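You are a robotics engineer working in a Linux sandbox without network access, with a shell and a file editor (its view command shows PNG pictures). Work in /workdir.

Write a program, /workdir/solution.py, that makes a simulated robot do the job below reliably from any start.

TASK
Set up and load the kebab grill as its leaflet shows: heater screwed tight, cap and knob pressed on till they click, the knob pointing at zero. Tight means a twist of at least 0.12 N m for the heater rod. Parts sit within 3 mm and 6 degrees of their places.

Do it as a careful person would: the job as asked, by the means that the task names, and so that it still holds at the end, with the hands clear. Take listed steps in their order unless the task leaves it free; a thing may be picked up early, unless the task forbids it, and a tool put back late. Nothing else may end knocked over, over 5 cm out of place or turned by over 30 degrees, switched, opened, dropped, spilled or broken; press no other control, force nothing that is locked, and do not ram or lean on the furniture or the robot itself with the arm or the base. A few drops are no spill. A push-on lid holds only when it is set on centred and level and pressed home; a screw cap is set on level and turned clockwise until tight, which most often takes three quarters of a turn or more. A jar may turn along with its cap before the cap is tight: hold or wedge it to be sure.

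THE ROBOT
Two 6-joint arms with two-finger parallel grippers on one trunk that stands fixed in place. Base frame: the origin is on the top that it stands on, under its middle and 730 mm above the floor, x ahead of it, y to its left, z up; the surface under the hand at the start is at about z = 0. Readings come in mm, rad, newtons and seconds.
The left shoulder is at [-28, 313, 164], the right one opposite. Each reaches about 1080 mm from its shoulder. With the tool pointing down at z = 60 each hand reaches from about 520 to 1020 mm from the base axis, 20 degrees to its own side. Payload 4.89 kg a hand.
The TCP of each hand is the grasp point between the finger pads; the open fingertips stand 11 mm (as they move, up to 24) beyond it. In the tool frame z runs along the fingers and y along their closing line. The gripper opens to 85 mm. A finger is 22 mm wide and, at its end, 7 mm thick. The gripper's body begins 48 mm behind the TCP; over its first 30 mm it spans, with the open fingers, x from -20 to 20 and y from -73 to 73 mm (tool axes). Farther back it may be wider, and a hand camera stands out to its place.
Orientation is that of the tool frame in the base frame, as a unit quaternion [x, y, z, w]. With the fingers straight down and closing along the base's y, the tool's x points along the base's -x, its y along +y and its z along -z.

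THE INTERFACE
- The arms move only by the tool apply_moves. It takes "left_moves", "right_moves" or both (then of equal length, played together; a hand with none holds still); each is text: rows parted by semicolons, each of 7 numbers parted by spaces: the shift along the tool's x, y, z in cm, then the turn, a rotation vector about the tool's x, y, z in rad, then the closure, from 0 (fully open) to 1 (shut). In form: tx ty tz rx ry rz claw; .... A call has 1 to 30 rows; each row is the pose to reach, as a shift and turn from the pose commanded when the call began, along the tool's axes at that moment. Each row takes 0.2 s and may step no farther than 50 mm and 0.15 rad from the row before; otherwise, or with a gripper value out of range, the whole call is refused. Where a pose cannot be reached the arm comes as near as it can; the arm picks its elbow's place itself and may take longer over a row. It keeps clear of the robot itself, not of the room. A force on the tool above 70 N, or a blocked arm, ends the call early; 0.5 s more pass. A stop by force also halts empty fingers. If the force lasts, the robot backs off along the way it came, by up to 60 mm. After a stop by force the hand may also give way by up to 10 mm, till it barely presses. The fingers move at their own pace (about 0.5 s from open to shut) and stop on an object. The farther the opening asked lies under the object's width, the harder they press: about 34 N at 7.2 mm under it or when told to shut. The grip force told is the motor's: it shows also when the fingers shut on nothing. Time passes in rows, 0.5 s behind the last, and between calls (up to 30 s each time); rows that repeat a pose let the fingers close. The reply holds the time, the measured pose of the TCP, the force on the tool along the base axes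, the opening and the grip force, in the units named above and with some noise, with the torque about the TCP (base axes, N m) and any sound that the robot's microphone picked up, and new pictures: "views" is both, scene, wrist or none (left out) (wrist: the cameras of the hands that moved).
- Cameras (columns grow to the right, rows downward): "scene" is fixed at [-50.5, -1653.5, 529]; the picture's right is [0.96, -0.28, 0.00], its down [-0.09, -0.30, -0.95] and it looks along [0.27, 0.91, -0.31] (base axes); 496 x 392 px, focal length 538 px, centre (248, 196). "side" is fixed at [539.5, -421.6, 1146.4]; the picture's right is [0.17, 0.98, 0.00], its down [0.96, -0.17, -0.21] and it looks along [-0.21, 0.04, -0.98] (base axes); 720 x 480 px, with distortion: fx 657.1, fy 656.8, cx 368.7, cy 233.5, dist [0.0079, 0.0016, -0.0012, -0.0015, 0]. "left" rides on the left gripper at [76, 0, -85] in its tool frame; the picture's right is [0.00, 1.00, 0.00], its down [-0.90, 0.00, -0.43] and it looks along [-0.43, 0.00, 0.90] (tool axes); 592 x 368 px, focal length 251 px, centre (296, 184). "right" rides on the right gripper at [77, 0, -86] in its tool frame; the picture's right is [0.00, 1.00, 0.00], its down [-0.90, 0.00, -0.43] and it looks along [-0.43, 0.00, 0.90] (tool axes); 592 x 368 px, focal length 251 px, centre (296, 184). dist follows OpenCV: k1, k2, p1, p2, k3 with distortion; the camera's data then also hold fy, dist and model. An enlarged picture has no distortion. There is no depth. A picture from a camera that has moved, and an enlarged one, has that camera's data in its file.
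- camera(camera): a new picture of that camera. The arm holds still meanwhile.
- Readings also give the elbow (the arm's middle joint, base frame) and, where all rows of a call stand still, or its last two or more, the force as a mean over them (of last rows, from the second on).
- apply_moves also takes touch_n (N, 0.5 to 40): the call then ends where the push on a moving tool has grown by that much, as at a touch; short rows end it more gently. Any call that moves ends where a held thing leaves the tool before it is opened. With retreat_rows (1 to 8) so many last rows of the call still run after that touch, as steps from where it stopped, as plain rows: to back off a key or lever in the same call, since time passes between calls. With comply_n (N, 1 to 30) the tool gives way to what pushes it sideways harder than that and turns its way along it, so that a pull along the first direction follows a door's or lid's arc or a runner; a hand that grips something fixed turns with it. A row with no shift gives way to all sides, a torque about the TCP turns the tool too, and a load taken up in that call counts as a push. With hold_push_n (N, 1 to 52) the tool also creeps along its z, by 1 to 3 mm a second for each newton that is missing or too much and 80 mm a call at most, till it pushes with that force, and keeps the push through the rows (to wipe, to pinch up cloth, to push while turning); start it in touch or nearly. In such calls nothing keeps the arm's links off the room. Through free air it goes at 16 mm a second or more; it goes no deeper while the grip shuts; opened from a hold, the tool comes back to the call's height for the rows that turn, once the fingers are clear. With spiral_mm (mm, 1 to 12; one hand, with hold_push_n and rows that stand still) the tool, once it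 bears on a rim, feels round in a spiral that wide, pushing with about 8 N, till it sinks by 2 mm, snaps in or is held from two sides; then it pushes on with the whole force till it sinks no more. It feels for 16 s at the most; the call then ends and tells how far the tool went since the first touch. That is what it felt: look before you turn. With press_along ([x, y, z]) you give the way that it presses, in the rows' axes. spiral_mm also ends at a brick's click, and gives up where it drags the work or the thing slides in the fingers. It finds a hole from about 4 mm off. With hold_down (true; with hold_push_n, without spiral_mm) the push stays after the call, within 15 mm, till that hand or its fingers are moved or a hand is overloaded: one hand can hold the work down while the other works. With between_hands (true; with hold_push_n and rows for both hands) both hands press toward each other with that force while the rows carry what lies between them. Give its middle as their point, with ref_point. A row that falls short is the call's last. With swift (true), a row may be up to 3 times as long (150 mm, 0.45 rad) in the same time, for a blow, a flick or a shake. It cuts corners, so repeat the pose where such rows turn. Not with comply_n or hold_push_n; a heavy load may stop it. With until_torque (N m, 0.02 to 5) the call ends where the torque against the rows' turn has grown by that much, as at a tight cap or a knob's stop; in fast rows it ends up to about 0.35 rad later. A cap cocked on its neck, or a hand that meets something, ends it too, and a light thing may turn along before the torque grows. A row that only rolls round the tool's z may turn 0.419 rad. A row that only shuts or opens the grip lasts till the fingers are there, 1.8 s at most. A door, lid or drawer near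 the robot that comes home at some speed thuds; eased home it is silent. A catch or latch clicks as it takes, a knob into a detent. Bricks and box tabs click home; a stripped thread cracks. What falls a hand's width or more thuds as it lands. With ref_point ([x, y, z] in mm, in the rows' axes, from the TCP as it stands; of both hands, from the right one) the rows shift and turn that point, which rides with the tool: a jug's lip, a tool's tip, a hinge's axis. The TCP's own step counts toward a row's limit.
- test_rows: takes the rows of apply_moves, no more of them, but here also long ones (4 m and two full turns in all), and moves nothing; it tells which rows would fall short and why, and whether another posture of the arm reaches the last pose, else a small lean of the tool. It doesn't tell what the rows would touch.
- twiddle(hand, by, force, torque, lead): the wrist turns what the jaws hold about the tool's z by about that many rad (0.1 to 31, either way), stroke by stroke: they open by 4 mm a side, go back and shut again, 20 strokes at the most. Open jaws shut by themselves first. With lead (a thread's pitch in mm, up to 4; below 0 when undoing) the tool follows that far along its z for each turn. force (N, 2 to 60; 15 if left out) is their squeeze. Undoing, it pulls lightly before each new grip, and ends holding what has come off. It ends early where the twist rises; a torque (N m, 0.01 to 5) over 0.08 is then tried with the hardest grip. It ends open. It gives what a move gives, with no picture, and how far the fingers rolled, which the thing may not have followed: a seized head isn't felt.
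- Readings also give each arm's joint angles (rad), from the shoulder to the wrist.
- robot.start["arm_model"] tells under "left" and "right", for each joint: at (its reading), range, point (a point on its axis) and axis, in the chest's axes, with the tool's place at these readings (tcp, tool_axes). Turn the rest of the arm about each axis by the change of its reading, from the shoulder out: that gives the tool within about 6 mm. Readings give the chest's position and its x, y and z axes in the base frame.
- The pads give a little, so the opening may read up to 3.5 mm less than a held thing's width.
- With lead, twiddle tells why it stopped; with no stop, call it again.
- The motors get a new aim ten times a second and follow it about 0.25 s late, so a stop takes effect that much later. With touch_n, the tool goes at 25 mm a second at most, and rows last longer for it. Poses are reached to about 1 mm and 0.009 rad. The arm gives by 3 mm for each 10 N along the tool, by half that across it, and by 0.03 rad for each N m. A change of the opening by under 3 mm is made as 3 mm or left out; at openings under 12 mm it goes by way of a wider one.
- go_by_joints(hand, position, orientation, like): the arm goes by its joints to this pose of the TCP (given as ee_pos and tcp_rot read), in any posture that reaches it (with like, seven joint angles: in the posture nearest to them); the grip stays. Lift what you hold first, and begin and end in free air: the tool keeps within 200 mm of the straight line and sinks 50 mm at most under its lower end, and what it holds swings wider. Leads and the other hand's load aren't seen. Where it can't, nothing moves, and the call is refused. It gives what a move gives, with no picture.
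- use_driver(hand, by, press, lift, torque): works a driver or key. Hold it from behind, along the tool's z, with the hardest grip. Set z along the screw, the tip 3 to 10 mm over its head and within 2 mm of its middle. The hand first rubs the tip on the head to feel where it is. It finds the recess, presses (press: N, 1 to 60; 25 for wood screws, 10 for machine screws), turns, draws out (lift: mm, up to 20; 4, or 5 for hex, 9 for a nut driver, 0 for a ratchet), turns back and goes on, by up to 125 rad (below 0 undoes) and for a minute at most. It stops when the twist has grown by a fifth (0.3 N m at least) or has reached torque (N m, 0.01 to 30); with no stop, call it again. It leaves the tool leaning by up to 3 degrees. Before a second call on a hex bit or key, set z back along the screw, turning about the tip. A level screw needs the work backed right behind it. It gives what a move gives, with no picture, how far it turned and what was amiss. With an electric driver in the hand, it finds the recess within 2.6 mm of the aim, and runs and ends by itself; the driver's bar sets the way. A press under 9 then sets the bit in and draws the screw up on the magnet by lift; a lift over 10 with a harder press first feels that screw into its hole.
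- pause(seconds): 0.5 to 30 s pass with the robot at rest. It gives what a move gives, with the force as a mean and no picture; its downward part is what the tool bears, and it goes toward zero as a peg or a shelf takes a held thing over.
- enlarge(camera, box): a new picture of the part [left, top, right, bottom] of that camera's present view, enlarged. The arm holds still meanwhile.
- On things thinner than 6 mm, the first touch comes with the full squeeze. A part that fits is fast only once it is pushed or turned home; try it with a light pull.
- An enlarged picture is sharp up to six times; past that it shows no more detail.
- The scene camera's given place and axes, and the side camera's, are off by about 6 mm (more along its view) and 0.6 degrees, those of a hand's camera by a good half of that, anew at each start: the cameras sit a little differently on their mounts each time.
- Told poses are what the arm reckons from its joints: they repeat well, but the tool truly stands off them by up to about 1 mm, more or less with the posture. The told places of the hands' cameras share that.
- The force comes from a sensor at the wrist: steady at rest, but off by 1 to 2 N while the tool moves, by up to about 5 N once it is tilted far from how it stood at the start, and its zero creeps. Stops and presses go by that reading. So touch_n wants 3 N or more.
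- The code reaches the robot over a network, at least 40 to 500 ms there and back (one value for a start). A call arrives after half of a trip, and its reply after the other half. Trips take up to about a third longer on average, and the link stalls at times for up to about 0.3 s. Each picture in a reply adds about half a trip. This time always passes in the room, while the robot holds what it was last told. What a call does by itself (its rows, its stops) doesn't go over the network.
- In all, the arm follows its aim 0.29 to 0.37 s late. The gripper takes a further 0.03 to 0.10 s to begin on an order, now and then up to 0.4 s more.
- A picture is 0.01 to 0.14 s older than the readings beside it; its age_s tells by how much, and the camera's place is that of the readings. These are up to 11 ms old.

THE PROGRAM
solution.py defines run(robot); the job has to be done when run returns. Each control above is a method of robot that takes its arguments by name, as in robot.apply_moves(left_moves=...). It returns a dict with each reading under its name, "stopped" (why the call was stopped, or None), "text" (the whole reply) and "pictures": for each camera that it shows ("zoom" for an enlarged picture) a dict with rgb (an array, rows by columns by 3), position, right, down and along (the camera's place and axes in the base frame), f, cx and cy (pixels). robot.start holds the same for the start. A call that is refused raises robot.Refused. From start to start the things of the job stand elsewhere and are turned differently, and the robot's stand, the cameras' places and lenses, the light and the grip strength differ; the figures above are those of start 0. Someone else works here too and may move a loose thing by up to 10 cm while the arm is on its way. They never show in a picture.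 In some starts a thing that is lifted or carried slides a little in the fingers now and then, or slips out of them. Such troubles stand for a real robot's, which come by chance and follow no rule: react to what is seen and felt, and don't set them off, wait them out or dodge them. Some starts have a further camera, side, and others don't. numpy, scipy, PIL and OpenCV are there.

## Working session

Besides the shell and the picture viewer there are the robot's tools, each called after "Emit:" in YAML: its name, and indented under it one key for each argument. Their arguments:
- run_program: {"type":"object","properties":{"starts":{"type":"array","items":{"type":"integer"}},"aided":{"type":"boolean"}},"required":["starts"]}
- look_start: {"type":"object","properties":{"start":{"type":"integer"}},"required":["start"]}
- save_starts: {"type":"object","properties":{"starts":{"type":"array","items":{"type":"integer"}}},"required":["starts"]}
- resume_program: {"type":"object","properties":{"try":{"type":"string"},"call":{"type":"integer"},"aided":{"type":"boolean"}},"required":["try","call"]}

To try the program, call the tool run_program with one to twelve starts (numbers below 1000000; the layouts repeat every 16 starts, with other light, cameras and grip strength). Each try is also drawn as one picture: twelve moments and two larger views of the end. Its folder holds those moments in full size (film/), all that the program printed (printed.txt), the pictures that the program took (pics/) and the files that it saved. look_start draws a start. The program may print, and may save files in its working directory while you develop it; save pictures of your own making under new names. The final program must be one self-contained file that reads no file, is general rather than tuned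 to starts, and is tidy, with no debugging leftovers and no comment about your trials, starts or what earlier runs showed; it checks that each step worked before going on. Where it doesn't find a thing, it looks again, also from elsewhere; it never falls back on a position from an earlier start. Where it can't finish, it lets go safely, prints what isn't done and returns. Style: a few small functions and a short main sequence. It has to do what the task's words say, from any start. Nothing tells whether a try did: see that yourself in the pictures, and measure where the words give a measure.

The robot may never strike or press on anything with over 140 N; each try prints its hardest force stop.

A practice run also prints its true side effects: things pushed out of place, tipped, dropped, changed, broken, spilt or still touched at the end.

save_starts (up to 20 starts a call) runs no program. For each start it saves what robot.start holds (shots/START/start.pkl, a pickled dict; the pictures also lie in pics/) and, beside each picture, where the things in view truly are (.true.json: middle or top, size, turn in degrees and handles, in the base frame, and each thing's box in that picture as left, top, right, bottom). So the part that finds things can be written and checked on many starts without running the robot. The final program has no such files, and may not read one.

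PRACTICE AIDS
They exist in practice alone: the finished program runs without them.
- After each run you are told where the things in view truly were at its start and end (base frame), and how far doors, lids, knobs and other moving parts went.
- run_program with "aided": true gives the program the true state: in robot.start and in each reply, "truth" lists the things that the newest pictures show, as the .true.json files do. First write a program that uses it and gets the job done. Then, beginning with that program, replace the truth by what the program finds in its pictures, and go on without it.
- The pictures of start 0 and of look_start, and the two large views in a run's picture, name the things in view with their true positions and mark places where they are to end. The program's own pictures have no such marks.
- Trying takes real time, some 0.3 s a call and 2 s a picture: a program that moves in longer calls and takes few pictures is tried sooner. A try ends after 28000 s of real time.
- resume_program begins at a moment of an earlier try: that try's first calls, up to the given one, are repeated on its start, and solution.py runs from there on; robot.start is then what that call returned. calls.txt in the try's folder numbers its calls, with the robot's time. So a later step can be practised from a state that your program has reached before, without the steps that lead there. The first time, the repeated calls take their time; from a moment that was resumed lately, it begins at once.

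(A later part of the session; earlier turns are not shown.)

```bash
cd /workdir; cat src/30_see.py src/35_detect.py
```

```text
# ---------------------------------------------------------------- the parts, and how they look

# Middle and spread of log(red / green), log(blue / green) and log(brightest channel).
COLOURS = {'green': ((-0.55, -0.65, 4.8), (0.3, 0.4, 1.0)), 'purple': ((0.45, 0.33, 5.0), (0.3, 0.2, 1.0)),
           'red': ((0.72, -0.08, 4.8), (0.33, 0.25, 1.0)), 'tan': ((0.16, -0.2, 5.2), (0.15, 0.17, 0.6)),
           'brown': ((0.32, -0.2, 4.7), (0.15, 0.18, 0.6)), 'dark': ((0.0, 0.05, 3.9), (0.17, 0.2, 0.75)),
           'white': ((0.02, -0.03, 5.45), (0.12, 0.16, 0.5)), 'grey': ((-0.07, 0.11, 5.3), (0.16, 0.19, 0.9)),
           'glass': ((-0.06, 0.0, 5.1), (0.18, 0.2, 0.8)), 'steel': ((-0.02, 0.04, 5.35), (0.14, 0.17, 0.8))}


@dataclass
class Piece:
    """A hollow cylinder along a part's z; `edges` weighs its outline."""
    low: float
    high: float
    outer: float
    inner: float = 0
    colour: str = None
    edges: float = 1
    x: float = 0
    y: float = 0


class Kind:
    """A sort of part; a plain one is known by little more than its outline."""

    def __init__(self, name, pieces, clear=False, plain=False):
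        self.name, self.pieces, self.clear, self.plain = name, pieces, clear, plain
        self.table = np.array([(p.x, p.y, p.low, p.high, p.outer, p.inner) for p in pieces])
        self.length, self.radius = self.table[:, 3].max(), self.table[:, 4].max()
        self.middle = shift(self.length / 2 * Z)

    def hides(self, points, eye):
        """Which points lie behind this part as seen from the eye, all in the part's frame."""
        low, high, outer, inner = self.table[:, 2:].T + np.array([[0.3], [-0.3], [-0.3], [0.3]])
        way = (eye - points)[:, None] + 1e-6
        start = points[:, None, :2] - self.table[:, :2]
        ends = np.clip(np.sort([(z - points[:, 2:]) / way[..., 2] for z in (low, high)], 0), 0, 1)
        nearest = np.clip(-dot(start, way[..., :2]) / dot(way[..., :2], way[..., :2]), *ends)
        radii = [norm(start + t[..., None] * way[..., :2], axis=-1) for t in (nearest, *ends)]
        return ((ends[1] > ends[0]) & (radii[0] < outer) & (np.maximum(*radii[1:]) > inner)).any(1) & (not self.clear)

    def marks(self, eye, density):
        """What the eye should see, as rows of a point, an edge's direction there, a weight and a colour's number.

        Edges have numbers below 0. Seen from aside, a plain part has one for each rim and side, as all have to show.
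        """
        rows, aside = [], abs(unit(eye - at(self.middle))[2]) < 0.7
        groups = -1 - np.arange(4) * (self.plain and aside)
        faint = 0.3 if self.clear and not aside else 1

        def add(piece, radius, angle, z, along, weight, number):
            radius, angle, z = (a.ravel() for a in np.broadcast_arrays(radius, angle, z))
            c, s, one = np.cos(angle), np.sin(angle), np.ones(len(z))
            way = (0 * one, 0 * one, one) if along else (-s, c, 0 * one)
            rows.append(np.stack([piece.x + radius * c, piece.y + radius * s, z, *way, weight * one, number * one], 1))

        for p in self.pieces:
            facing = np.arctan2(eye[1] - p.y, eye[0] - p.x)
            grazing = np.arccos(min(1, p.outer / (np.hypot(eye[0] - p.x, eye[1] - p.y) + 1e-6)))
            count = int((p.high - p.low) * density / 3) + 1
            heights = (p.low + (p.high - p.low) * (np.arange(count) + 0.5) / count)[:, None]
            for radius, (z, weight, group) in product((p.outer, p.inner), zip((p.high, p.low), (1, faint), groups)):
                if radius and p.edges:
                    angles = circle(int(7 * density * np.sqrt(radius))) + facing
                    add(p, radius, angles, z, False, p.edges * weight, group)
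            for angle, group in zip((facing - grazing, facing + grazing), groups[2:]):
                if p.edges and grazing > 0.5:
                    add(p, p.outer, angle, heights, True, p.edges * min(1, grazing) * faint, group)
            if p.colour:
                number = list(COLOURS).index(p.colour)
                add(p, p.inner + (p.outer - p.inner) * 0.6, circle(8), np.array([[p.low], [p.high]]), False, 1, number)
                if grazing > 0.7 and abs(unit(eye - p.high * Z)[2]) < 0.85:
                    add(p, p.outer, facing + np.array([-0.5, 0, 0.5]), heights, False, 1, number)
        rows = np.vstack(rows)
        return rows[~self.hides(rows[:, :3], eye)]


PLATE, PEG_TOP, SHAFT_OUT = 50, 76, 142
PEGS = 74 * ring(16)[1::2]
GRILL = Kind('grill', [Piece(0, 48, 108, colour='red'), Piece(48, PLATE, 105.5, colour='grey'),
                       Piece(PLATE, 61.5, 19.5, 9.6), Piece(0, 32, 37, colour='dark', edges=0, x=-SHAFT_OUT),
                       Piece(32, 41.3, 3, x=-SHAFT_OUT)]
             + [Piece(0, 32, 12, edges=0, x=x - SHAFT_OUT, y=y) for x, y in grid([-26, 26], [-26, 26])]
             + [Piece(PLATE, PEG_TOP, 7.5, 5, x=x, y=y) for x, y, _ in PEGS])
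HEATER = Kind('heater', [Piece(0, 16, 9, edges=0), Piece(16, 27.3, 13.6, colour='white'), Piece(27.3, 112, 10.2),
                         Piece(112, 135.2, 12.8, colour='white'), Piece(135.2, 146, 3.9)])
TUBE = Kind('tube', [Piece(0, 136, 23.2, 20.8, 'glass')], clear=True, plain=True)
CAP = Kind('cap', [Piece(0, 4.5, 20, edges=0), Piece(4.5, 6, 25.7, 11.1, 'grey'), Piece(6, 23, 11.1, colour='dark')])
CUP = Kind('cup', [Piece(0, 1, 26, 9.3, 'grey', edges=0), Piece(1, 17.5, 26, 24.7), Piece(1, 12, 9.3, 8.2)])
CAP_LEVEL = 184
READY_GRILL = Kind('grill with cap and cups', GRILL.pieces + [
    replace(piece, low=piece.low + z, high=piece.high + z, x=x, y=y)
    for kind, places in ((CAP, [CAP_LEVEL * Z]), (CUP, PEGS + PLATE * Z))
    for x, y, z in places for piece in kind.pieces])
KNOB = Kind('knob', [Piece(0, 12.3, 13.9, 3, 'grey'), Piece(12.3, 17, 13.9, edges=0),
                     Piece(17, 17.7, 13.2, colour='grey')])
LYING_KNOB = Kind('knob on its side', [Piece(0, 17.4, 13.8, colour='steel', edges=6)], plain=True)
SKEWER = Kind('skewer', [
    Piece(0, 3, 1, edges=0), Piece(3, 35, 1.9), Piece(35, 60.5, 13.5, colour='red', edges=0),
    Piece(60.5, 66.3, 14.6, colour='purple', edges=0.6), Piece(66.3, 84, 12, colour='tan', edges=0),
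    Piece(84, 109, 13.5, colour='red', edges=0), Piece(109, 115, 14.2, colour='green', edges=0.6),
    Piece(115, 133, 11, colour='tan', edges=0), Piece(133, 143, 1.9), Piece(143, 178.5, 7.8, colour='brown')])


@dataclass(eq=False)
class Part:
    """A thing on the table or in a hand; `score` tells how well the pictures bore its pose out."""
    kind: Kind
    T: np.ndarray
    score: float = 0
    placed: bool = False
    tries: int = 0
    clicked_on: bool = False

    @property
    def middle(self):
        return at(self.T @ self.kind.middle)

    @property
    def upright(self):
        return self.T[2, 2] > 0.8

    def solids(self):
        t = self.kind.table
        return np.c_[apply(self.T, t[:, :3]), apply(self.T, t[:, [0, 1, 3]]), t[:, 4]]

    def outline(self):
        """Points around the part's two ends."""
        side = self.kind.radius * X + np.outer([0, self.kind.length], Z)
        return apply(self.T @ turn(Z, circle(8)), side).reshape(-1, 3)

    def spheres(self):
        """Spheres (x, y, z, radius) that about cover the part."""
        length, radius = self.kind.length, min(self.kind.radius, self.kind.length / 2)
        around = (self.kind.radius - radius) * ring(8)
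        heights = np.linspace(0.8 * radius, length - 0.8 * radius, int(length / radius * 0.8))
        centres = np.unique((around + np.outer(heights, Z)[:, None]).reshape(-1, 3), axis=0)
        return np.c_[apply(self.T, centres), np.full(len(centres), radius + 1)]


@lru_cache(96)
def layer(view, number, blur):
    """A view's likeness to a colour, or for number -1 its edges as vectors of twice their angle; last, its validity."""
    if blur:
        return cv2.GaussianBlur(layer(view, number, 0), (0, 0), blur)
    logs = np.log(cv2.GaussianBlur(view.rgb.astype(np.float32), (0, 0), 0.8) + 8)
    if number < 0:
        gx, gy = (cv2.Scharr(logs, -1, *order) / 32 for order in ((1, 0), (0, 1)))
        doubled = np.stack([dot(gx, gx) - dot(gy, gy), 2 * dot(gx, gy)], -1) / 3
        size = norm(doubled, axis=-1, keepdims=True) ** 0.5 + 1e-6
        image = doubled / (size * (size + 0.04))
    else:
        middle, spread = np.float32(list(COLOURS.values())[number])
        shade = np.dstack([logs[..., ::2] - logs[..., 1:2], np.maximum.reduce(cv2.split(logs))])
        image = np.exp(-((shade - middle) / spread) ** 2 @ np.float32([0.5] * 3))
    return np.dstack([image, np.ones_like(view.hidden)]) * (1 - view.hidden[..., None])


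class Match:
    """Tells how well the views bear out poses near a part's own; `blur` is the tolerance in mm."""

    def __init__(self, part, views, blur, others=(), density=1.0):
        self.terms, self.density, self.lines = [], density, [np.zeros((1, 6))]
        kind = LYING_KNOB if part.kind is KNOB and abs(part.T[2, 2]) < 0.6 else part.kind
        for view in (v for v in views if v.depth(part.middle) > 20):
            marks = kind.marks(apply(inv(part.T), at(view.T)[None])[0], density)
            for other in others:
                if segment_distance(other.middle[None], part.middle, at(view.T))[0] < 150:
                    local = apply(inv(other.T), np.vstack([apply(part.T, marks[:, :3]), at(view.T)]))
                    marks = marks[~other.kind.hides(local[:-1], local[-1])]
            points, ways = apply(part.T, marks[:, :3]), marks[:, 3:6] @ part.T[:3, :3].T
            self.lines.append(np.c_[points, unit(np.cross(ways, points - at(view.T)))][marks[:, 7] < 0])
            sigma = 1.5 ** round(np.log(max(blur * view.f / view.depth(part.middle), 0.6)) / np.log(1.5))
            u, v = unit(view.project(points + ways) - view.project(points)).T
            doubled = np.c_[v * v - u * u, -2 * u * v] * np.sqrt(1 + sigma ** 2 / 4)
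            for number in np.unique(marks[:, 7]).astype(int):
                k = marks[:, 7] == number
                gains = doubled[k] if number < 0 else 1
                self.terms.append((view, layer(view, max(number, -1), sigma), number, marks[k], gains))

    def __call__(self, poses):
        sums = {}
        for view, image, number, marks, gains in self.terms:
            values = sample(image, view.project(apply(poses, marks[:, :3])))
            sums[number] = sums.get(number, 0) + np.stack([dot(values[..., :-1], gains), values[..., -1]]) @ marks[:, 6]
        means = {number: s[0] / (s[1] + (20 if number < 0 else 2) * self.density) for number, s in sums.items()}
        edges = [np.logaddexp(0, 40 * mean) / 40 for number, mean in means.items() if number < 0]
        colours = [mean for number, mean in means.items() if number >= 0] or [0.5]
        return np.prod(edges, 0) ** (1 / len(edges)) * (0.3 + np.mean(colours, 0)) if edges else np.zeros(len(poses))

    def stiffness(self, frame):
        """How far the edges move in the views, squared, for small shifts and turns along a frame's axes."""
        lines = np.vstack(self.lines)
        across = lines[:, 3:] @ frame[:3, :3]
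        moves = np.c_[across, np.cross(apply(inv(frame), lines[:, :3]), across)]
        return moves.T @ moves / len(moves)


def refine(part, views, reach, swing, others=(), free=(1, 1, 1, 1, 1, 0), frame=None, rounds=4, sharp=0.35):
    """Fits a part to the views, from up to `reach` mm and `swing` rad off, along the free axes of a frame."""
    frame = part.T @ part.kind.middle if frame is None else frame
    scale, mean = np.multiply(free, [reach] * 3 + [swing] * 3), np.zeros(6)

    def poses(steps):
        return frame @ shift(steps[..., :3] * scale[:3]) @ turn(steps[..., 3:] * scale[3:]) @ inv(frame) @ part.T

    for k, blur in enumerate(np.geomspace(max(reach / 3, 0.6), sharp, rounds)):
        match = Match(Part(part.kind, poses(mean)), views, blur, others)
        stiffness = match.stiffness(frame) * np.outer(scale, scale) / (blur * (1 if k else 2)) ** 2
        spread = np.linalg.cholesky(inv(stiffness + 2 * np.eye(6)))
        for _ in range(4):
            steps = np.vstack([mean, mean + rng.normal(size=(80 if k else 160, 6)) @ spread.T])
            best = steps[np.argsort(0.003 * dot(steps, steps) - match(poses(steps)))[:10]]
            spread = np.linalg.cholesky(0.5 * (best - mean).T @ (best - mean) / len(best) + 0.3 * spread @ spread.T)
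            mean = best.mean(0)
    fitted = Part(part.kind, poses(mean))
    fitted.score = Match(fitted, views, sharp, others)(fitted.T[None])[0]
    return fitted


def views_of(point, views, most=4):
    """The views that show a point most nearly head on."""
    shown = [v for v in views if v.depth(point) > 0 and sample(v.hidden, v.project(point[None]), 1)[0] == 0]
    return sorted(shown, key=lambda v: norm(point - at(v.T)) / np.sqrt(v.f))[:most]


def search(kind, attitudes, spots, views, count, step=3.0):
    """The most likely poses of a kind, among these attitudes at the table's spots."""
    found = []
    tiles = np.floor(spots[:, :2] / 90)
    for tile in np.unique(tiles, axis=0):
        places = spots[(tiles == tile).all(1)]
        near = views_of(places.mean(0) + at(attitudes[0] @ kind.middle) * Z, views, 4)
        for attitude in attitudes if len(near) >= min(len(views), 2) else ():
            poses = shift(places) @ attitude
            scores = Match(Part(kind, shift(places.mean(0)) @ attitude), near, step * 0.55, density=0.5)(poses)
            found += [Part(kind, poses[k], scores[k]) for k in np.argsort(-scores)[:12]]
    return distinct(found, max(kind.radius, 15))[:count]


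def distinct(parts, gap):
    """The best of each group of parts that lie within a gap of each other."""
    kept, middles = [], np.zeros((0, 3))
    for part in sorted(parts, key=lambda p: -p.score):
        if (norm(middles - part.middle, axis=1) > gap).all():
            kept, middles = kept + [part], np.vstack([middles, part.middle])
    return kept


def mount_error(views, grill):
    """How a hand's camera sits on its mount, from where its views show the grill's pegs."""
    marks = PEGS + PEG_TOP * Z
    fits = [refine(grill, [view], 12, 0.04, free=np.ones(6), rounds=7) for view in views]
    seen = [(view, apply(inv(view.T) @ fit.T, marks)) for view, fit in zip(views, fits) if fit.score > 0.25]
    if len(seen) < 4:
        raise Trouble('the grill did not show well enough to calibrate on')

    def misses(p):
        pegs = apply(grill.T @ shift(p[6:8] @ [X, Y]) @ turn(Z, p[8] / 100), marks)
        cameras = [view.told @ shift(p[:3]) @ turn(p[3:6] / 600) for view, _ in seen]
        sights = [unit(apply(inv(camera), pegs)) - unit(local) for camera, (_, local) in zip(cameras, seen)]
        return np.r_[300 * np.ravel(sights), p[:6] / 8]

    p = least_squares(misses, np.zeros(9), loss='soft_l1', f_scale=0.5).x
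    return shift(p[:3]) @ turn(p[3:6] / 600)


# How many there are of each kind, and the least score that counts as seeing one, in the order of their claims.
STOCK = {CAP: (1, 0.36), HEATER: (1, 0.3), KNOB: (1, 0.35), CUP: (8, 0.27), TUBE: (1, 0.2), SKEWER: (8, 0.15)}


def lying(kind, count):
    return shift(kind.radius * Z) @ turn(Z, circle(count)) @ turn(Y, np.pi / 2) @ inv(kind.middle)


def attitudes_of(kind):
    """The ways in which a kind may rest, in groups from the most likely on."""
    standing, over = [np.eye(4)], [shift(kind.length * Z) @ DOWN]
    if kind is SKEWER:
        pitch, yaw = grid([0, 0.35], circle(24)).T
        return [turn(Z, yaw) @ turn(Y, np.pi / 2 - pitch) @ shift(-112 * Z)]
    return {HEATER: [standing, lying(kind, 32)], TUBE: [standing, lying(kind, 36)[:18]],
            KNOB: [standing, lying(kind, 16)[:8], over], CAP: [standing, over], CUP: [standing, over]}[kind]


def spots_for(kind, views, box):
    """Where to search in a box (two corners), and how far apart; a skewer is searched for by its green ring."""
    step = 5 if kind is TUBE else 3
    spots = grid(*(np.arange(*ends, step) for ends in np.transpose(box)), [15, 35, 55] if kind is SKEWER else [5])
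    if kind is not SKEWER:
        return spots, step
    green = sum(sample(layer(view, 0, 0.6), view.project(spots))[:, 0] > 0.27 for view in views)
    return spots[green >= 2], step


def overlap(part, others):
    pairs = [pair for other in others for pair in ((part, other), (other, part))]
    return any(cylinder_distance(a.middle[None], b.solids())[0] < 4 for a, b in pairs)


def examine(part, views, known):
    """A rough find, fitted closely; a cap counts for nothing where a cup, which looks much like it, fits better."""
    views = views_of(part.middle, views)
    fit = refine(part, views, 9, 0.25 if part.kind in (SKEWER, CUP) else 0.08, known)
    if part.kind is CAP and refine(Part(CUP, fit.T), views, 9, 0.08, known).score > 1.15 * fit.score:
        fit.score = 0
    return fit


def detect(kind, views, box, known, wanted, credit):
    """Up to `wanted` parts of a kind that the views show within a box, besides the known things.

    Skewers get a second round, for those that lie under others."""
    for view in views:
        view.hide([part for part in known if kind in (TUBE, KNOB) and part.kind is not GRILL])
    spots, step = spots_for(kind, views, box)
    found, fits = [], []
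    for attitudes in attitudes_of(kind) * (1 + (kind is SKEWER)) if len(spots) else ():
        sure = [part for part in found if part.score > 1.25 * STOCK[kind][1]]
        if len(sure) < wanted:
            rough = [p for p in search(kind, attitudes, spots, views, 100, step) if not overlap(p, known + sure)]
            for part in sorted(rough, key=lambda p: -p.score * credit(p))[:3 * wanted + 5]:
                fits.append(examine(part, views, known + sure))
                fits[-1].score *= credit(fits[-1])
            found = []
            for part in sorted(fits, key=lambda p: -p.score):
                if part.score > STOCK[kind][1] and not overlap(part, known + found):
                    found.append(part)
    for view in views:
        view.hide(())
    return found[:wanted]


def mark_angle(T, views):
    """The direction of the red mark on a knob at T, about its z; None if no mark shows."""
    plan = grid(*[np.arange(-10.4, 10.5, 0.2)] * 2)
    plan = plan[norm(plan, axis=1) < 10.5]
    face = apply(T, np.c_[plan, np.full(len(plan), KNOB.length + 1)])
    ways = []
    for view in (view for view in views if unit(at(view.T) - face[0]) @ axis_of(T) > 0.3):
        logs = np.log(sample(view.rgb, view.project(face)) + 8.0)
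        red = logs[:, 0] - logs[:, 1] - np.median(logs[:, 0] - logs[:, 1])
        mark = plan[red > max(0.3, np.percentile(red, 98) / 2)]
        if 300 < len(mark) < 1300:
            way = np.linalg.eigh(np.cov(mark.T))[1][:, 1]
            ways.append(way * np.sign(way @ mark.mean(0)))
    return np.arctan2(*np.sum(ways, 0)[::-1]) if ways else None
```

```bash
cd /workdir; cat src/50_world.py src/60_plan.py
```

```text
class World:
    """The robot, and all that it knows of the table: the parts, the room's relief, and the finer one of the ground."""
    CORNER, SIZE, UNSEEN, BOARD = np.array([-300, -1500]), np.array([1100, 2600]), 300, 10

    def __init__(self, robot):
        self.robot, self.readings = robot, dict(robot.start)
        self.wide = dict(robot.start['pictures'])
        self.left, self.right = self.arms = [Arm(self, 'left'), Arm(self, 'right')]
        self.grill, self.parts, self.lost, self.mirages = None, [], [], []
        self.searched, self.clicked = [], False
        self.bounds, self.sill = np.array([[-420, -1300], [720, 560]], float), np.zeros((0, 7))
        self.grounds = np.full((3, *self.SIZE // 4), np.nan, np.float32)
        self.scan([])

    def call(self, name, **arguments):
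        try:
            reply = getattr(self.robot, name)(**arguments)
        except self.robot.Refused as refusal:
            raise Trouble(f'{name} was refused: {refusal}')
        self.readings.update(reply)
        self.clicked |= any(sound in reply.get('heard', '') for sound in ('snap', 'click'))
        return reply

    def all(self, kind):
        return [part for part in self.parts if part.kind is kind]

    def loose(self, kind):
        return [part for part in self.all(kind) if not part.placed]

    def missing(self, kind):
        return STOCK[kind][0] - len(self.all(kind))

    def besides(self, part):
        return [other for other in self.parts if other is not part]

    def lose(self, part):
        """Strikes off a part that is no longer where it was thought to be."""
        self.parts.remove(part)
        self.lost.append(part)

    def solids(self):
        standing = [part for part in self.parts if all(part is not arm.held for arm in self.arms)]
        return np.vstack([MAST, self.sill] + [part.solids() for part in standing])

    def robot_spheres(self):
        mast = [(*(c[:3] + (c[3:6] - c[:3]) * t), c[6] + 3) for c in MAST[:3]
                for t in np.linspace(0, 1, int(norm(c[3:6] - c[:3]) / 25))]
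        return np.vstack([mast] + [arm.spheres() for arm in self.arms])

    def unknown(self, points, gap):
        """Which points lie on none of the known parts."""
        result = np.ones(len(points), bool)
        for part in self.parts:
            near = np.flatnonzero(norm(points - part.middle, axis=1) < part.kind.length / 2 + 2 * part.kind.radius + 40)
            result[near] &= cylinder_distance(points[near], part.solids()) > gap * (1 + part.kind.clear)
        return result

    def scan(self, pairs):
        """Maps the table from pairs of high views; a point counts if more pairs bear it out than see through it."""
        scans = [(a, levelled(stereo(a, b, middle, 0.4 * a.depth(middle), a.depth(middle) + 80)))
                 for a, b, middle in pairs]
        self.points = np.vstack([np.zeros((0, 3))] + [off_robot(surface[::3], view) for view, surface in scans])
        self.votes = sum((agreement(self.points, *scan) for scan in scans), np.zeros(len(self.points)))
        self.map_room()

    def map_room(self):
        """Builds the reliefs of all that is not a known part, less high specks; what no view has reached is high."""
        self.points[~self.unknown(self.points, 14), 2] = 0
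        cells = self.SIZE // 10
        heights = height_map(self.points[self.votes >= 2], self.CORNER, cells, 10, 0.75, 3)
        places = self.CORNER + 10 * grid(*map(np.arange, cells)).reshape(*cells, 2)
        self.seen = ndimage.binary_fill_holes(ndimage.binary_closing(np.isfinite(heights), iterations=2))
        far = np.min([norm(places - arm.base[:2], axis=-1) for arm in self.arms], 0) > 300
        heights = ndimage.grey_opening(np.nan_to_num(heights), 2)
        patches = ndimage.label(heights > 70)[0]
        heights[(np.bincount(patches.ravel())[patches] < 10) & (heights > 180)] = 0
        heights[~self.seen & far & (places[..., 0] > 250)] = self.UNSEEN
        lowest, median, highest = np.sort(self.grounds, 0)
        self.ground = np.where(np.isnan(highest), lowest, median)
        close = ndimage.map_coordinates(np.isfinite(self.ground), np.indices(cells) * 2.5, order=0)
        self.room = Relief(np.where(heights > np.where(close, 70, 20), heights, -1), self.CORNER, 10, 100)
        ground = np.minimum(np.nan_to_num(self.ground), 80)
        self.floor = Relief(np.select([ground < 5.5, ground < 17], [-1, self.BOARD], ground), self.CORNER, 4, 24)

    def see_through(self, a, b, middle):
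        """Gives the surface that two more views show, and takes votes from the room's points in front of it."""
        surface = stereo(a, b, middle, 0.5 * a.depth(middle), (a.depth(middle) + middle[2]) * 1.2)
        tall = self.points[:, 2] > 15
        self.votes[tall] += 2 * np.minimum(agreement(self.points[tall], a, surface), 0)
        return off_robot(surface[::2], a)

    def scan_closely(self, a, b, middle):
        """Takes the ground's heights around a point from two close views; the last three such scans of a spot count.

        Doubtful points of the room that float high above this ground are struck off."""
        surface = self.see_through(a, b, middle)
        off_grill = cylinder_distance(surface * (1, 1, 0), self.grill.solids()) > 8
        bare = surface[self.unknown(surface, 6) & off_grill]
        shown, heights = (height_map(points, self.CORNER, self.ground.shape, 4, 0.4, 4) for points in (surface, bare))
        below = ndimage.map_coordinates(shown, (self.points[:, :2] - self.CORNER).T / 4, order=0, cval=np.nan)
        self.votes[(self.votes == 2) & (self.points[:, 2] > below + 150)] = 0
        nearest = ndimage.distance_transform_edt(np.isnan(heights), return_distances=False, return_indices=True)
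        around = np.minimum(ndimage.minimum_filter(heights[tuple(nearest)], 7), self.BOARD)
        filled = np.where(np.isnan(heights), around, heights)
        shown = ndimage.binary_fill_holes(ndimage.binary_closing(np.isfinite(shown), iterations=3))
        newest = [ndimage.median_filter(filled, 3), *self.grounds[:2]]
        self.grounds = np.where(ndimage.binary_erosion(shown, iterations=2), np.float32(newest), self.grounds)
        self.map_room()

    def doubt_ground(self, part):
        """Forgets the bumps in the ground right beside a part, as the wood's grain can feign them."""
        places = grid(*map(np.arange, self.ground.shape), [0]) * 4 + np.r_[self.CORNER, part.middle[2]]
        near = cylinder_distance(places, part.solids()).reshape(self.ground.shape) < 25
        self.grounds[:, near] = 0
        self.map_room()

    def scanned(self, points):
        """Which points lie over ground that has been seen from close by."""
        cells = np.moveaxis((points[..., :2] - self.CORNER) / 4, -1, 0)
        return ndimage.map_coordinates(np.isfinite(self.ground), cells, order=0)

    def obstacles(self, arm, other=None):
        """The distance function of all that an arm has to keep clear of; the other arm rests unless it is given."""
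        solids = np.vstack([self.solids(), arm.other.cylinders(arm.other.resting()) if other is None else other])
        low = solids[:, [2, 5]].max(1) + solids[:, 6] < 200

        def distance(points):
            inside = np.minimum(points[..., :2] - self.bounds[0], self.bounds[1] - points[..., :2]).min(-1)
            heights, near = points[..., 2], points[..., 2] < 290
            gaps = np.min([inside, heights, cylinder_distance(points, solids[~low]), self.room.distance(points)], 0)
            low_gaps = cylinder_distance(points[near], solids[low]), self.floor.distance(points[near])
            gaps[near] = np.min([gaps[near], *low_gaps], 0)
            return gaps
        return distance

    def credit(self, part):
        """How far a sighting is to be trusted: less so among tall things, upside down, or where others proved false."""
        if sum(overlap(part, [mirage]) for mirage in self.mirages if mirage.kind is part.kind) > 1:
            return 0
        crowded = (self.room.height(part.middle + (part.kind.radius + 25) * ring(24)) > 60).mean() > 0.35
        return 0.5 if crowded else 0.8 if part.T[2, 2] < -0.8 else 1

    def rivals(self, kind, views):
        """The parts that rule out a sighting of a kind in their place; loose ones of other kinds must still show."""
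        return [part for part in self.parts if part.placed or part.kind is kind
                or refine(part, views, 2, 0.03, self.besides(part)).score > 0.8 * STOCK[part.kind][1]]

    def take_stock(self, kinds, views, box):
        for kind in kinds:
            self.parts += detect(kind, views, box, self.parts, self.missing(kind), self.credit)
            self.map_room()

    def stations(self, arm, middle, distance, base, wish):
        """Pairs of joint angles from which an arm's camera sees a point, with their costs."""
        angles = grid(rad([0, 18, 36]), circle(8), circle(12))
        angles = angles[(angles[:, 0] > 0) | (angles[:, 1] == 0)]
        sights = turn(Z, angles[:, 1]) @ turn(Y, angles[:, 0]) @ turn(Z, angles[:, 2] - angles[:, 1]) @ DOWN
        tools = [shift(middle) @ sights @ shift([s * base / 2, 0, -distance]) @ turn(X, -rad(11)) @ inv(CAMERA)
                 for s in (-1, 1)]
        q = joints_for(arm.side, np.stack(tools, 1))
        cost = wish(sights) + 0.5 * np.abs(q[:, 0] - arm.q) @ (1, 1, 1, 0.5, 0.5, 0.3)
        low, high = arm.yaw_range(arm.q[0], self.solids())
        usable = (np.abs(q[:, 0] - q[:, 1]).max(1) < 0.7) & (low < q[:, 0, 0]) & (q[:, 0, 0] < high)
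        return [(cost[k], arm, q[k]) for k in np.flatnonzero(usable)]

    def look(self, middle, distance, widths, arms=None, base=60, wish=lambda sights: 12 * (1 + sights[:, 2, 2])):
        """Views of a point from a hand's camera, from one place or from two that lie `base` apart."""
        arms = arms or self.arms
        clear = {arm: self.obstacles(arm) for arm in arms}
        options = [(cost + more / 30, arm, q) for arm in arms for more in (0, 70, 160)
                   for cost, arm, q in self.stations(arm, middle, distance + more, base, wish)]
        for _, arm, q in sorted(options, key=lambda option: option[0]):
            if self.in_sight(arm, q, middle) and arm.clearance(q, clear[arm], 85).min() > 12:
                break
        else:
            raise Trouble('no place to look from')
        if len(self.parts) > 1:
            arm.other.rest()
        arm.travel(q[0])
        arm.grip(85)
        views = [arm.photo(middle, width) if width else arm.photo() for width in widths]
        if base:
            arm.follow([arm.q, q[1]])
            views += [arm.photo(middle, width) if width else arm.photo() for width in widths]
        return views

    def in_sight(self, arm, q, middle):
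        """Whether neither the robot nor a tall part stands between a point and an arm's camera at these joints."""
        links, tools = skeleton(arm.side, q)
        line = middle + (at(tools @ CAMERA)[:, None] - middle) * np.linspace(0.2, 0.9, 12)[:, None]
        tall = [part.solids() for part in self.parts
                if part.upright and part.kind.length > 100 and norm((part.middle - middle)[:2]) > 20]
        solids = np.vstack([MAST, arm.other.cylinders(arm.other.resting())] + tall)
        gaps = [cylinder_distance(line, solids)] + [segment_distance(line, a, b) - r for a, b, r in links[:6]]
        return np.min(gaps) > 12

    def fence_in(self):
        """Bounds the arms' room by the walls and the window sill, which show too poorly to be mapped."""
        x, y, _ = at(self.grill.T)
        self.bounds[1] = x + 345, max(y + 900, 540)
        self.sill = cylinder((x + 355, y - 1500, 255), (x + 355, y + 1500, 255), 60)[None]

    def grill_kind(self):
        """What the grill looks like by now."""
        return READY_GRILL if sum(cup.placed for cup in self.all(CUP)) == len(PEGS) else GRILL

    def move_grill(self, T):
        """Notes the grill's new pose, for it and for what sits on it."""
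        change = T @ inv(self.grill.T)
        for part in self.parts:
            part.T = change @ part.T if part.placed else part.T


def off_robot(points, view):
    """The points that do not lie on the robot as it stood for a view."""
    for *centre, radius in view.robot[view.robot[:, 2] - view.robot[:, 3] < World.UNSEEN]:
        points = points[norm(points - centre, axis=1) > radius + 15]
    return points[points[:, 2] > -15]


# ---------------------------------------------------------------- planning a part's way

@dataclass
class Hold:
    """A family of grips across a part's axis; in each list the best comes first."""
    width: float                # between the pads
    levels: tuple               # how far along the part the pads reach
    tilts: tuple                # of the tool against the part, in degrees; above 0 the camera is low
    beyond: tuple = (11.5,)     # how far the pads reach past the part's axis
    play: tuple = (16,)         # how much wider than the part the hand opens
    cost: float = 0

    def styles(self):
        """Rows of level, tilt, beyond, play, width and cost."""
        choices = self.levels, rad(self.tilts), self.beyond, self.play
        costs = self.cost + grid(*(np.arange(len(values)) for values in choices)) @ (0.2, 0.4, 0.5, 1)
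        return np.c_[grid(*choices), np.full(len(costs), self.width), costs]


@dataclass
class Handling:
    """How a kind is seated; the first hold is the one for that, the others only serve to move it."""
    seats: np.ndarray           # in the grill's frame
    mouth: float                # how far above its seat the part meets the grill
    force: float                # of the grip
    holds: list
    least: float = 0            # the narrowest opening that may be asked for, if a deeper squeeze could crush it


ACROSS, BACKWARDS = (90, -90, 65, -65), (115, -115, 135, -135)
HANDLING = {
    HEATER: Handling(shift([PLATE * Z]), 12, 50, [
        Hold(25.6, (116,), (0, 20, -20, 45, -45)), Hold(25.6, (112,), ACROSS, (9, 6)),
        Hold(20.4, (65, 40), ACROSS, (9, 6))]),
    TUBE: Handling(shift([PLATE * Z]), 146, 35, [
        Hold(46.4, (106,), (0, 20, -20, 45, -45, 55), (13,)),
        Hold(46.4, (57, 85, 25), ACROSS + BACKWARDS, (12, 7), (16, 8))]),
    CAP: Handling(shift([CAP_LEVEL * Z]), 12, 50, [
        Hold(22.2, (8,), (0, 15, -15, 30, -30)), Hold(22.2, (8,), (45, -45, 65, -65), (9,))]),
    CUP: Handling(shift(PEGS + PLATE * Z), 26, 28, [
        Hold(52, (8,), (12, 20, 0, 30, -20, -35), play=(14, 8)), Hold(52, (4,), (45, -45, 60, -60), (9,), (14, 8)),
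        Hold(52, (13.5,), (135, -135), (9,), (14, 8))]),
    SKEWER: Handling(shift(PEGS + PLATE * Z), 26, 22, [
        Hold(16, (145,), (40, 34), (12, 9.5), (14, 7)), Hold(16, (145, 155), ACROSS, (11, 8), (14, 7)),
        Hold(30, (75, 60, 90, 45, 102), ACROSS + BACKWARDS[:2], (11, 7, 4), (11, 5), 4)], 12),
    KNOB: Handling(shift([31.5 * Z - SHAFT_OUT * X]), 11, 50, [
        Hold(28, (4,), (0, 15, -15, 30, -30, 45, -45, 60, -60), (10.5,), (16, 8)),
        Hold(28, (-2,), ACROSS, (10, 6, 3), (16, 8)), Hold(28, (14,), (135, -135), (10,), (16, 8))])}
RISE, CUP_DROP, DETOUR, PATIENCE = 75, 11, 100, 12
SPINS = turn(Z, circle(24))


def raised(tools, rises):
    """Tool poses on the way up from a grip; the first 20 mm of it run along the pads, which may lean sideways."""
    y, rises = tools[..., :3, 1], np.asarray(rises)[..., None]
    drift = -y * (1, 1, 0) * y[..., 2:] / np.maximum(1 - y[..., 2:] ** 2, 0.5)
    return shift(rises * Z + np.minimum(rises, 20) * drift) @ tools


@dataclass
class Leg:
    """One carry: the arm, the tool's pose in the part's frame, the openings on and around it, and the part's goal."""
    cost: float
    arm: Arm
    grip: np.ndarray
    width: float
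    opening: float
    goal: np.ndarray


@dataclass
class Grips:
    """Some ways to hold a part, as poses of the tool in the part's frame; each may be spun around the part."""
    poses: np.ndarray
    widths: np.ndarray
    openings: np.ndarray
    costs: np.ndarray

    def some(self, numbers):
        return Grips(*(values[numbers] for values in vars(self).values()))

    def tools(self, T):
        """The tool's poses for a part at T, by grip and spin."""
        return T @ SPINS @ self.poses[:, None]

    def rate_for(self, world, arm, T, top):
        """The costs at a part at T, for a hand that comes down from `top` above it; infinite where it cannot."""
        tools, rises = self.tools(T), np.r_[0, 10, np.linspace(20, top, int(top / 35) + 1)]
        reach = shift(np.outer(fingertip(self.widths) - fingertip(self.openings), Z))
        q = joints_for(arm.side, raised(tools, rises[:, None, None]) @ reach[:, None])
        low, high = arm.yaw_range(arm.yaw_towards(world.grill.middle), world.solids())
        usable = (np.abs(np.diff(q, axis=0)).max((0, 3)) < 0.5) & (low < q[0, ..., 0]) & (q[0, ..., 0] < high)
        usable &= (tools[..., 2, 2] < 0.1) & (np.abs(tools[..., 2, 1]) < 0.55)
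        strain = (((q[0] - LIMITS.mean(1)) / np.ptp(LIMITS, axis=1) * 2) ** 4).sum(-1)
        costs = np.where(usable, 2 * strain + self.costs[:, None], np.inf)
        for tool in arm.failed:
            costs += 8 * (norm(tools - tool, axis=-2)[..., 1:] < (0.4, 0.3, 15)).all(-1)
        distance = world.obstacles(arm) if usable.any() else None
        for level, opening in product(q, np.unique(self.openings)):
            chosen = np.isfinite(costs) & (self.openings == opening)[:, None]
            if chosen.any():
                gaps, _, radii = arm.gaps(level[chosen], distance, opening)
                crowding = np.exp(-np.maximum(gaps, 0) / (2 + 0.25 * radii)) @ np.sqrt(radii) / 12
                costs[chosen] += np.where(gaps.min(1) > 0.3, crowding, np.inf)
        return costs

    def rate(self, world, T, top=RISE):
        """The costs by arm, grip and spin."""
        return np.stack([self.rate_for(world, arm, T, top) for arm in world.arms])

    def leg(self, world, start, end, goal, keyed=False):
        """The cheapest carry, from the costs at its two ends; a keyed part may not spin at its goal."""
        totals = start + (end if keyed else end.min(-1, keepdims=True))
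        arm, k, spin = np.unravel_index(totals.argmin(), totals.shape)
        goal = goal if keyed else goal @ SPINS[end[arm, k].argmin()] @ inv(SPINS[spin])
        return Leg(totals.min(), world.arms[arm], SPINS[spin] @ self.poses[k], self.widths[k], self.openings[k], goal)

    def on_the_spot(self, world, T):
        """The best grip on a part that is to stay where it is."""
        costs = self.rate(world, T)
        return self.leg(world, costs, costs, T, True)


def grips_of(holds):
    level, tilt, beyond, play, widths, costs = np.vstack([hold.styles() for hold in holds]).T
    sin, cos = np.sin(tilt), np.cos(tilt)
    tips = np.c_[np.sign(tilt) * (beyond - 11 * np.abs(cos)), 0 * tilt, level + 11 * np.abs(sin) * np.sign(cos)]
    poses = shift(tips) @ DOWN @ turn(Y, -tilt) @ shift(np.outer(-fingertip(widths), Z))
    return Grips(poses, widths, widths + play, costs)


def hover_height(kind):
    return HANDLING[kind].mouth + 22


def seat_costs(world, kind, seat):
    """The grips with which a kind is seated, and their costs at a seat; those with a blocked view cost more."""
    grips, T = grips_of(HANDLING[kind].holds[:1]), world.grill.T @ seat
    costs = grips.rate(world, shift(CUP_DROP * Z * (kind is CUP)) @ T, max(hover_height(kind), RISE))
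    if kind is SKEWER:
        eyes = at(shift(hover_height(kind) * Z) @ grips.tools(T) @ CAMERA)
        lines = np.array([np.linspace(eyes, at(T) + z * Z, 12)[:-3] for z in (60, 100, 140)])
        placed = np.vstack([part.solids() for part in world.parts if part.placed])
        costs += 12 * (cylinder_distance(lines, placed) < 8).any(1).mean(0)
    return grips, costs


def presses(kind):
    """The ways to press on a part's top with the shut fingertips."""
    return grips_of([Hold(0, (kind.length + 6,), (0, 15, -15, 30, -30), (20,), (0,))])


@contextmanager
def loaded(world, T, last):
    """Lets the world hold nothing but the grill, at T, with all parts up to those of a kind on their seats."""
    real, kinds = (world.grill, world.parts), list(HANDLING)[:list(HANDLING).index(last) + 1]
    world.grill = Part(GRILL, T)
    world.parts = [world.grill] + [Part(kind, T @ seat) for kind in kinds for seat in HANDLING[kind].seats]
    yield
    world.grill, world.parts = real


def knob_cost(world, T):
    """What it would cost to seat the knob and to press it, with the grill at T and all else in place."""
    seat = HANDLING[KNOB].seats[0]
    with loaded(world, T, SKEWER):
        return max(seat_costs(world, KNOB, seat)[1].min(), presses(KNOB).rate(world, T @ seat).min())


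def can_wait(world, part):
    """Whether a part will still be easy to get at when the others of its kind are on the grill."""
    with loaded(world, world.grill.T, part.kind):
        return grips_of(HANDLING[part.kind].holds).rate(world, part.T).min() < 8


def stand_cost(world, step, angle):
    """The cost of the knob after a step and a turn of the grill, with that of the move and of what it would graze."""
    way = shift(np.outer([0.5, 1], step)) @ world.grill.T @ turn(Z, [angle / 2, angle])
    rim = np.vstack([(p.x, p.y, 7) + p.outer * ring(32) for p in GRILL.pieces if p.low == 0])
    points, others = apply(way, rim), np.vstack([MAST] + [part.solids() for part in world.besides(world.grill)])
    gaps = np.minimum(cylinder_distance(points, others), world.room.distance(points))
    return knob_cost(world, way[1]) + np.maximum(8 - gaps, 0).sum() / 10 + norm(step) / 40 + 2 * abs(angle)


def free_places(world, part):
    """Poses in which a part could be put down on level ground, well clear of all else, the handiest first."""
    kind, middle = part.kind, world.grill.middle
    stands = kind is not SKEWER and (part.upright or kind is not HEATER)
    attitudes = list(SPINS[::2 if kind in (KNOB, TUBE) else 24]) if stands else []
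    attitudes += list(lying(kind, 12)) if kind is SKEWER or not part.upright else []
    spots = grid(np.arange(130, 560, 30), middle[1] + np.arange(-480, 540, 30), [0])
    poses = (shift(spots)[:, None] @ np.array(attitudes)).reshape(-1, 4, 4)
    spheres = Part(kind, np.eye(4)).spheres()
    centres, radius = apply(poses, spheres[:, :3]), spheres[0, 3]
    rim = (centres[:, :, None] + (radius + 8) * ring(4)).reshape(len(poses), -1, 3)
    heights = np.maximum(np.maximum(world.floor.height(rim), world.room.height(rim)), 0)
    others = np.vstack([MAST, FEET] + [other.solids() for other in world.besides(part)])
    level = np.flatnonzero((np.ptp(heights, axis=1) < 1) & (heights[:, 0] <= world.BOARD))
    level = level[[cylinder_distance(centres[k], others).min() > radius + 20 for k in level]]
    poses = shift(np.outer(heights[level, 0], Z)) @ poses[level]
    way = sum(norm(at(poses @ kind.middle) - end, axis=1) for end in (part.middle, middle))
    return poses[np.argsort(way + 600 * ~world.scanned(rim[level]).all(1) + 400 * rng.random(len(way)))]


def relay_leg(world, part, seat):
    """The cheapest carry to a free place, if possible one from where the part can be taken to its seat."""
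    seating, end = seat_costs(world, part.kind, seat)
    moving = grips_of(HANDLING[part.kind].holds)
    start = moving.rate(world, part.T)
    best = np.argsort(start.min((0, 2)))[:16]
    moving, start, legs, keyed = moving.some(best), start[:, best], [], part.kind is KNOB
    for place in free_places(world, part)[:200] if np.isfinite(start).any() else ():
        second = seating.leg(world, seating.rate(world, place), end, place, keyed).cost
        if second < np.inf or sum(leg.cost >= DETOUR for leg in legs) < 25:
            first = moving.leg(world, start, moving.rate(world, place), place, keyed and place[2, 2] > 0.5)
            unseen = not world.scanned(Part(part.kind, place).outline()).all()
            first.cost += min(second, DETOUR * (2 - place[2, 2])) + 3 * unseen
            legs += [first] if first.cost < np.inf else []
        if sum(leg.cost < DETOUR for leg in legs) >= 10:
            break
    if not legs:
        world.doubt_ground(part)
        raise Trouble(f'no way to move the {part.kind.name}')
    return min(legs, key=lambda leg: leg.cost)


def way_down(world, arm):
    """The carry that takes a held part to a free place, as it is held now."""
    grips = Grips(inv(arm.grasp)[None], np.array([arm.width]), np.array([arm.width + 10]), np.zeros(1))
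    for place in [*free_places(world, arm.held)[:200], arm.held.T]:
        costs = grips.rate_for(world, arm, place, RISE)[0]
        if costs.min() < 20:
            break
    return Leg(costs.min(), arm, grips.poses[0], arm.width, grips.openings[0], place @ SPINS[costs.argmin()])


def sidestep(world, part):
    """A small level step that takes a part away from what stands close beside it, if anything does."""
    steps, spheres = np.vstack([np.zeros(3), 3 * ring(8)]), part.spheres()
    others = np.vstack([MAST, FEET] + [other.solids() for other in world.besides(part)])
    gaps = cylinder_distance(spheres[:, :3] + steps[:, None] + 10 * Z, others) - spheres[:, 3]
    return steps[np.argmax(np.minimum(gaps.min(1), 4) - norm(steps, axis=1) / 3)]


def burden(world, part):
    """How much of the other loose parts lies on top of a part."""
    solids = part.solids()
    points = np.linspace(solids[:, :3], solids[:, 3:6], 4)[None] + np.outer([12, 24, 36], Z)[:, None, None]
    others = np.vstack([MAST] + [other.solids() for other in world.besides(part) if not other.placed])
    return (cylinder_distance(points, others) < 0.5 * solids[:, 6] + 1).any(0).sum()
```

```bash
cd /workdir; cat dev/sheet.py dev/data.py dev/go.sh dev/m_x.py dev/m_try.py; sed -n 850,900p runs/065_start173/calls.txt | cut -c1-260; ls runs/065_start173; ls runs/065_start173/pics | tail -5
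```

```text
import sys,glob,json,numpy as np,cv2
from PIL import Image
run,a,b=sys.argv[1],int(sys.argv[2]),int(sys.argv[3]); W=int(sys.argv[4]) if len(sys.argv)>4 else 250; H=W*368//592; cols=1500//W
calls=[int(l.split()[0]) for l in open(f'/workdir/runs/{run}/calls.txt') if l.split()[-1] in('enlarge','camera')]
fs=sorted(glob.glob(f'/workdir/runs/{run}/pics/*.png'),key=lambda s:int(s.split('/')[-1].split('_')[0])); fs=fs[len(fs)-len(calls):]
ims=[]
for c,fn in zip(calls,fs):
    if a<=c<=b:
        im=cv2.resize(np.array(Image.open(fn).convert('RGB')),(W,H),interpolation=cv2.INTER_AREA); cv2.putText(im,str(c),(4,14),0,0.5,(255,255,0),1); ims.append(im)
rows=-(-len(ims)//cols); m=np.zeros((rows*H,cols*W,3),np.uint8)
for k,im in enumerate(ims): m[k//cols*H:k//cols*H+H,k%cols*W:k%cols*W+W]=im
Image.fromarray(m).save('/workdir/tmp/m.png'); print(len(ims))
import sys,glob,pickle,json,time; sys.path.insert(0,'/workdir/dev')
from lib import *
from PIL import Image
np.set_printoptions(precision=2,suppress=True,linewidth=160)
def mk(d):
    v=View.__new__(View); v.__dict__.update(d); v.cache={}; return v
def survey_views(s):
    f=sorted(glob.glob(f'/workdir/runs/01[01]_start{s}/views.pkl'))[-1]
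    d=pickle.load(open(f,'rb'))
    return {k:([mk(x) for x in v] if k=='first' else (v[0],[mk(x) for x in v[1]])) for k,v in d.items()}
def truth(s):
    th={}
    for f in glob.glob(f'/workdir/shots/{s}/pics/*.true.json'):
        for t in json.load(open(f))['things']: th[(t['name'],tuple(t['centre']))]=t
    return list(th.values())
def tile(ims,cols):
    H=max(i.shape[0] for i in ims); W=max(i.shape[1] for i in ims); rows=-(-len(ims)//cols)
    m=np.zeros((rows*H,cols*W,3),np.uint8)
    for k,im in enumerate(ims): m[k//cols*H:k//cols*H+im.shape[0],k%cols*W:k%cols*W+im.shape[1]]=im
    return m
def show(im,name='m'): Image.fromarray(im).save(f'/workdir/tmp/{name}.png')
def overlay(view,parts,scale=1,color=(0,255,255),paints=False,dens=2):
    im=cv2.resize(view.rgb,None,fx=scale,fy=scale,interpolation=cv2.INTER_CUBIC)
    for p in parts:
        m=p.kind.marks(apply(inv(p.T),at(view.T)[None])[0],dens)
        uv=((view.project(apply(p.T,m[:,:3]))+0.5)*scale).astype(int)
        for (u,v),c in zip(uv,m[:,7]):
            if 0<=u<im.shape[1] and 0<=v<im.shape[0] and (c<0 or paints): im[v,u]=color if c<0 else (255,255,0)
    return im
def tiltof(T): return round(float(np.degrees(np.arccos(np.clip(T[2,2],-1,1)))))
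def f(x,n=0): return np.round(np.asarray(x,float),n).astype(int if n==0 else float).tolist()
def load(run):
    d=pickle.load(open(f'/workdir/runs/{run}/views.pkl','rb'))
    return {k:([mk(x) for x in v] if isinstance(v,list) else v) for k,v in d.items()}
def _hide(self,parts):
    if not hasattr(self,'robot'):
        self.base=self.hidden.copy(); self.robot=np.zeros((0,4))
    _h(self,parts)
    if hasattr(self,'base'): self.hidden|=self.base
_h=View.hide; View.hide=_hide
exec(open('/workdir/dev/ck.py').read())
def world(run,first=True):
    fs=sorted(glob.glob(f'/workdir/runs/{run}/ck_*.pkl'),key=lambda s:int(s.split('_')[-1][:-4]))
    w=restore(fs[0] if first is True else fs[-1] if first is False else f'/workdir/runs/{run}/ck_{first}.pkl')
    return w,[mk(x) for x in w.extra or []]
def pic(run,n,w,side,opening=85):
    fn=glob.glob(f'/workdir/runs/{run}/pics/{n:03d}_*.png')[0]; j=json.load(open(fn[:-4]+'.json'))
    j['rgb']=np.array(Image.open(fn).convert('RGB')); arm=getattr(w,side)
    v=View(j,arm,np.zeros((0,4))); v.tool=v.told@inv(CAMERA); h=hand_spheres(opening)
    v.robot=np.c_[apply(v.tool,h[:,:3]),h[:,3]]; v.hide(()); return v
import re
def picfile(run,n):
    calls=[int(m[1]) for l in open(f'/workdir/runs/{run}/log.txt') if (m:=re.match(r'#(\d+) (enlarge|camera)',l))]
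    fs=sorted(glob.glob(f'/workdir/runs/{run}/pics/*.png'),key=lambda s:int(s.split('/')[-1].split('_')[0]))
    fs=fs[len(fs)-len(calls):]
    return next(x for c,x in zip(calls,fs) if c>=n)
def img(run,n): return np.array(Image.open(picfile(run,n)).convert('RGB'))
def pic(run,n,w,side,opening=85):
    fn=picfile(run,n); j=json.load(open(fn[:-4]+'.json'))
    j['rgb']=img(run,n); arm=getattr(w,side)
    v=View(j,arm,np.zeros((0,4))); v.tool=v.told@inv(CAMERA); h=hand_spheres(opening)
    v.robot=np.c_[apply(v.tool,h[:,:3]),h[:,3]]; v.hide(()); return v
def before(run,n):
    ns=sorted(int(s.split('_')[-1][:-4]) for s in glob.glob(f'/workdir/runs/{run}/ck_*.pkl'))
    return world(run,max(k for k in ns if k<n))[0]
def qat(run,n):
    l=next(l for l in open(f'/workdir/runs/{run}/log.txt') if l.startswith(f'#{n} ')); return np.array(eval(re.search(r' q=(\[[^]]*\])',l)[1]))
#!/bin/bash
# go.sh [run call]: dev build, optionally resuming from a checkpoint
cd /workdir; if [ -n "$1" ]; then echo "RESUME='/workdir/runs/$1/ck_$2.pkl'"; else echo "RESUME=None"; fi > tmp/resume.py
dev/build.sh dev/log.py dev/ck.py tmp/resume.py ${MAIN:-dev/m_try.py}; echo "def note(*a): pass" >> dev/lib.py; (cd tmp; python3 -c "import sys; sys.path.insert(0,'..'); import solution")

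import time,os,traceback
_run,_note,_survey,_T0=run,note,survey,time.time()
def note(*a):
    if a and isinstance(a[-1],World):
        w=a[-1]; dump(w,f'ck_{w.robot.n}.pkl',getattr(w,'_views',None)); w._views=None; a=a[:-1]+(w.robot.n,round(time.time()-_T0))
    _note(*a)
def survey(w,yaws):
    if RESUME:
        w.__dict__.update(restore(RESUME,w.robot).__dict__)
        for a in w.arms: a.world=w
    else:
        views=_survey(w,yaws)
        for v in views: v.cache={}
        w._views=[v.__dict__ for v in views]
        return views
_find_tube=find_tube
def find_tube(w,views):
    if not RESUME: _find_tube(w,views)
_get_ready=get_ready
def get_ready(w): survey(w,None) if RESUME else _get_ready(w)
def run(robot):
    r=Logged(robot)
    if RESUME: r.start={**r.start,'pictures':{}}
    try: _run(r)
    except Exception: note(traceback.format_exc()); print(traceback.format_exc()[-300:])
    print(r.n,sum(l.startswith('!!') for l in open('log.txt')))

def get_ready(w):
    survey(w,None); w.left.closure=1-w.left.read('opening')/85
    p=min(w.loose(SKEWER),key=lambda p:norm(p.middle[:2]-(100,-70))); note('lose',p.middle); p.T=shift((450,-162,230)-p.middle)@p.T; w.lose(p)
def make_room(w): pass

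import time,os,traceback
_run,_note,_survey,_T0=run,note,survey,time.time()
def note(*a):
    if a and isinstance(a[-1],World):
        w=a[-1]; dump(w,f'ck_{w.robot.n}.pkl',getattr(w,'_views',None)); w._views=None; a=a[:-1]+(w.robot.n,round(time.time()-_T0))
    _note(*a)
def survey(w,yaws):
    if RESUME:
        w.__dict__.update(restore(RESUME,w.robot).__dict__)
        for a in w.arms: a.world=w
    else:
        views=_survey(w,yaws)
        for v in views: v.cache={}
        w._views=[v.__dict__ for v in views]
        return views
_find_tube=find_tube
def find_tube(w,views):
    if not RESUME: _find_tube(w,views)
_get_ready=get_ready
def get_ready(w): survey(w,None) if RESUME else _get_ready(w)
def run(robot):
    r=Logged(robot)
    if RESUME: r.start={**r.start,'pictures':{}}
    try: _run(r)
    except Exception: note(traceback.format_exc()); print(traceback.format_exc()[-300:])
    print(r.n,sum(l.startswith('!!') for l in open('log.txt')))

850 1946.1 s apply_moves
851 1947.2 s pause
852 1947.4 s enlarge
853 1949.1 s apply_moves
854 1950.2 s pause
855 1950.3 s enlarge
856 1953.4 s apply_moves
857 1956.8 s apply_moves
858 1957.9 s pause
859 1958.1 s enlarge
860 1961.4 s apply_moves
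861 1964.2 s apply_moves
862 1965.4 s apply_moves
863 1967.0 s apply_moves
864 1968.2 s apply_moves
865 1969.6 s apply_moves
866 1971.4 s apply_moves
867 1973.8 s apply_moves
868 1975.4 s apply_moves
869 1980.2 s apply_moves
870 1984.1 s apply_moves
871 1986.3 s apply_moves
872 1987.9 s apply_moves
873 1989.1 s pause
874 1989.2 s enlarge
875 1991.9 s apply_moves
876 1992.9 s apply_moves
877 1993.9 s apply_moves
878 1995.0 s pause
879 1995.2 s enlarge
880 1997.3 s apply_moves
881 1998.4 s pause
882 1998.5 s enlarge
883 2000.6 s apply_moves
884 2001.6 s apply_moves
885 2002.6 s apply_moves
886 2007.2 s apply_moves
887 2008.3 s apply_moves
888 2010.5 s apply_moves
889 2011.7 s pause
890 2011.8 s enlarge
891 2014.4 s apply_moves
892 2015.8 s apply_moves
893 2016.9 s pause
894 2017.1 s enlarge
895 2018.8 s apply_moves
896 2019.9 s pause
897 2020.0 s enlarge
898 2025.3 s apply_moves
899 2026.4 s pause
900 2026.6 s enlarge
calls.txt
film
film.png
pics
printed.txt
solution.py
992_zoom.png
995_zoom.json
995_zoom.png
998_zoom.json
998_zoom.png
```

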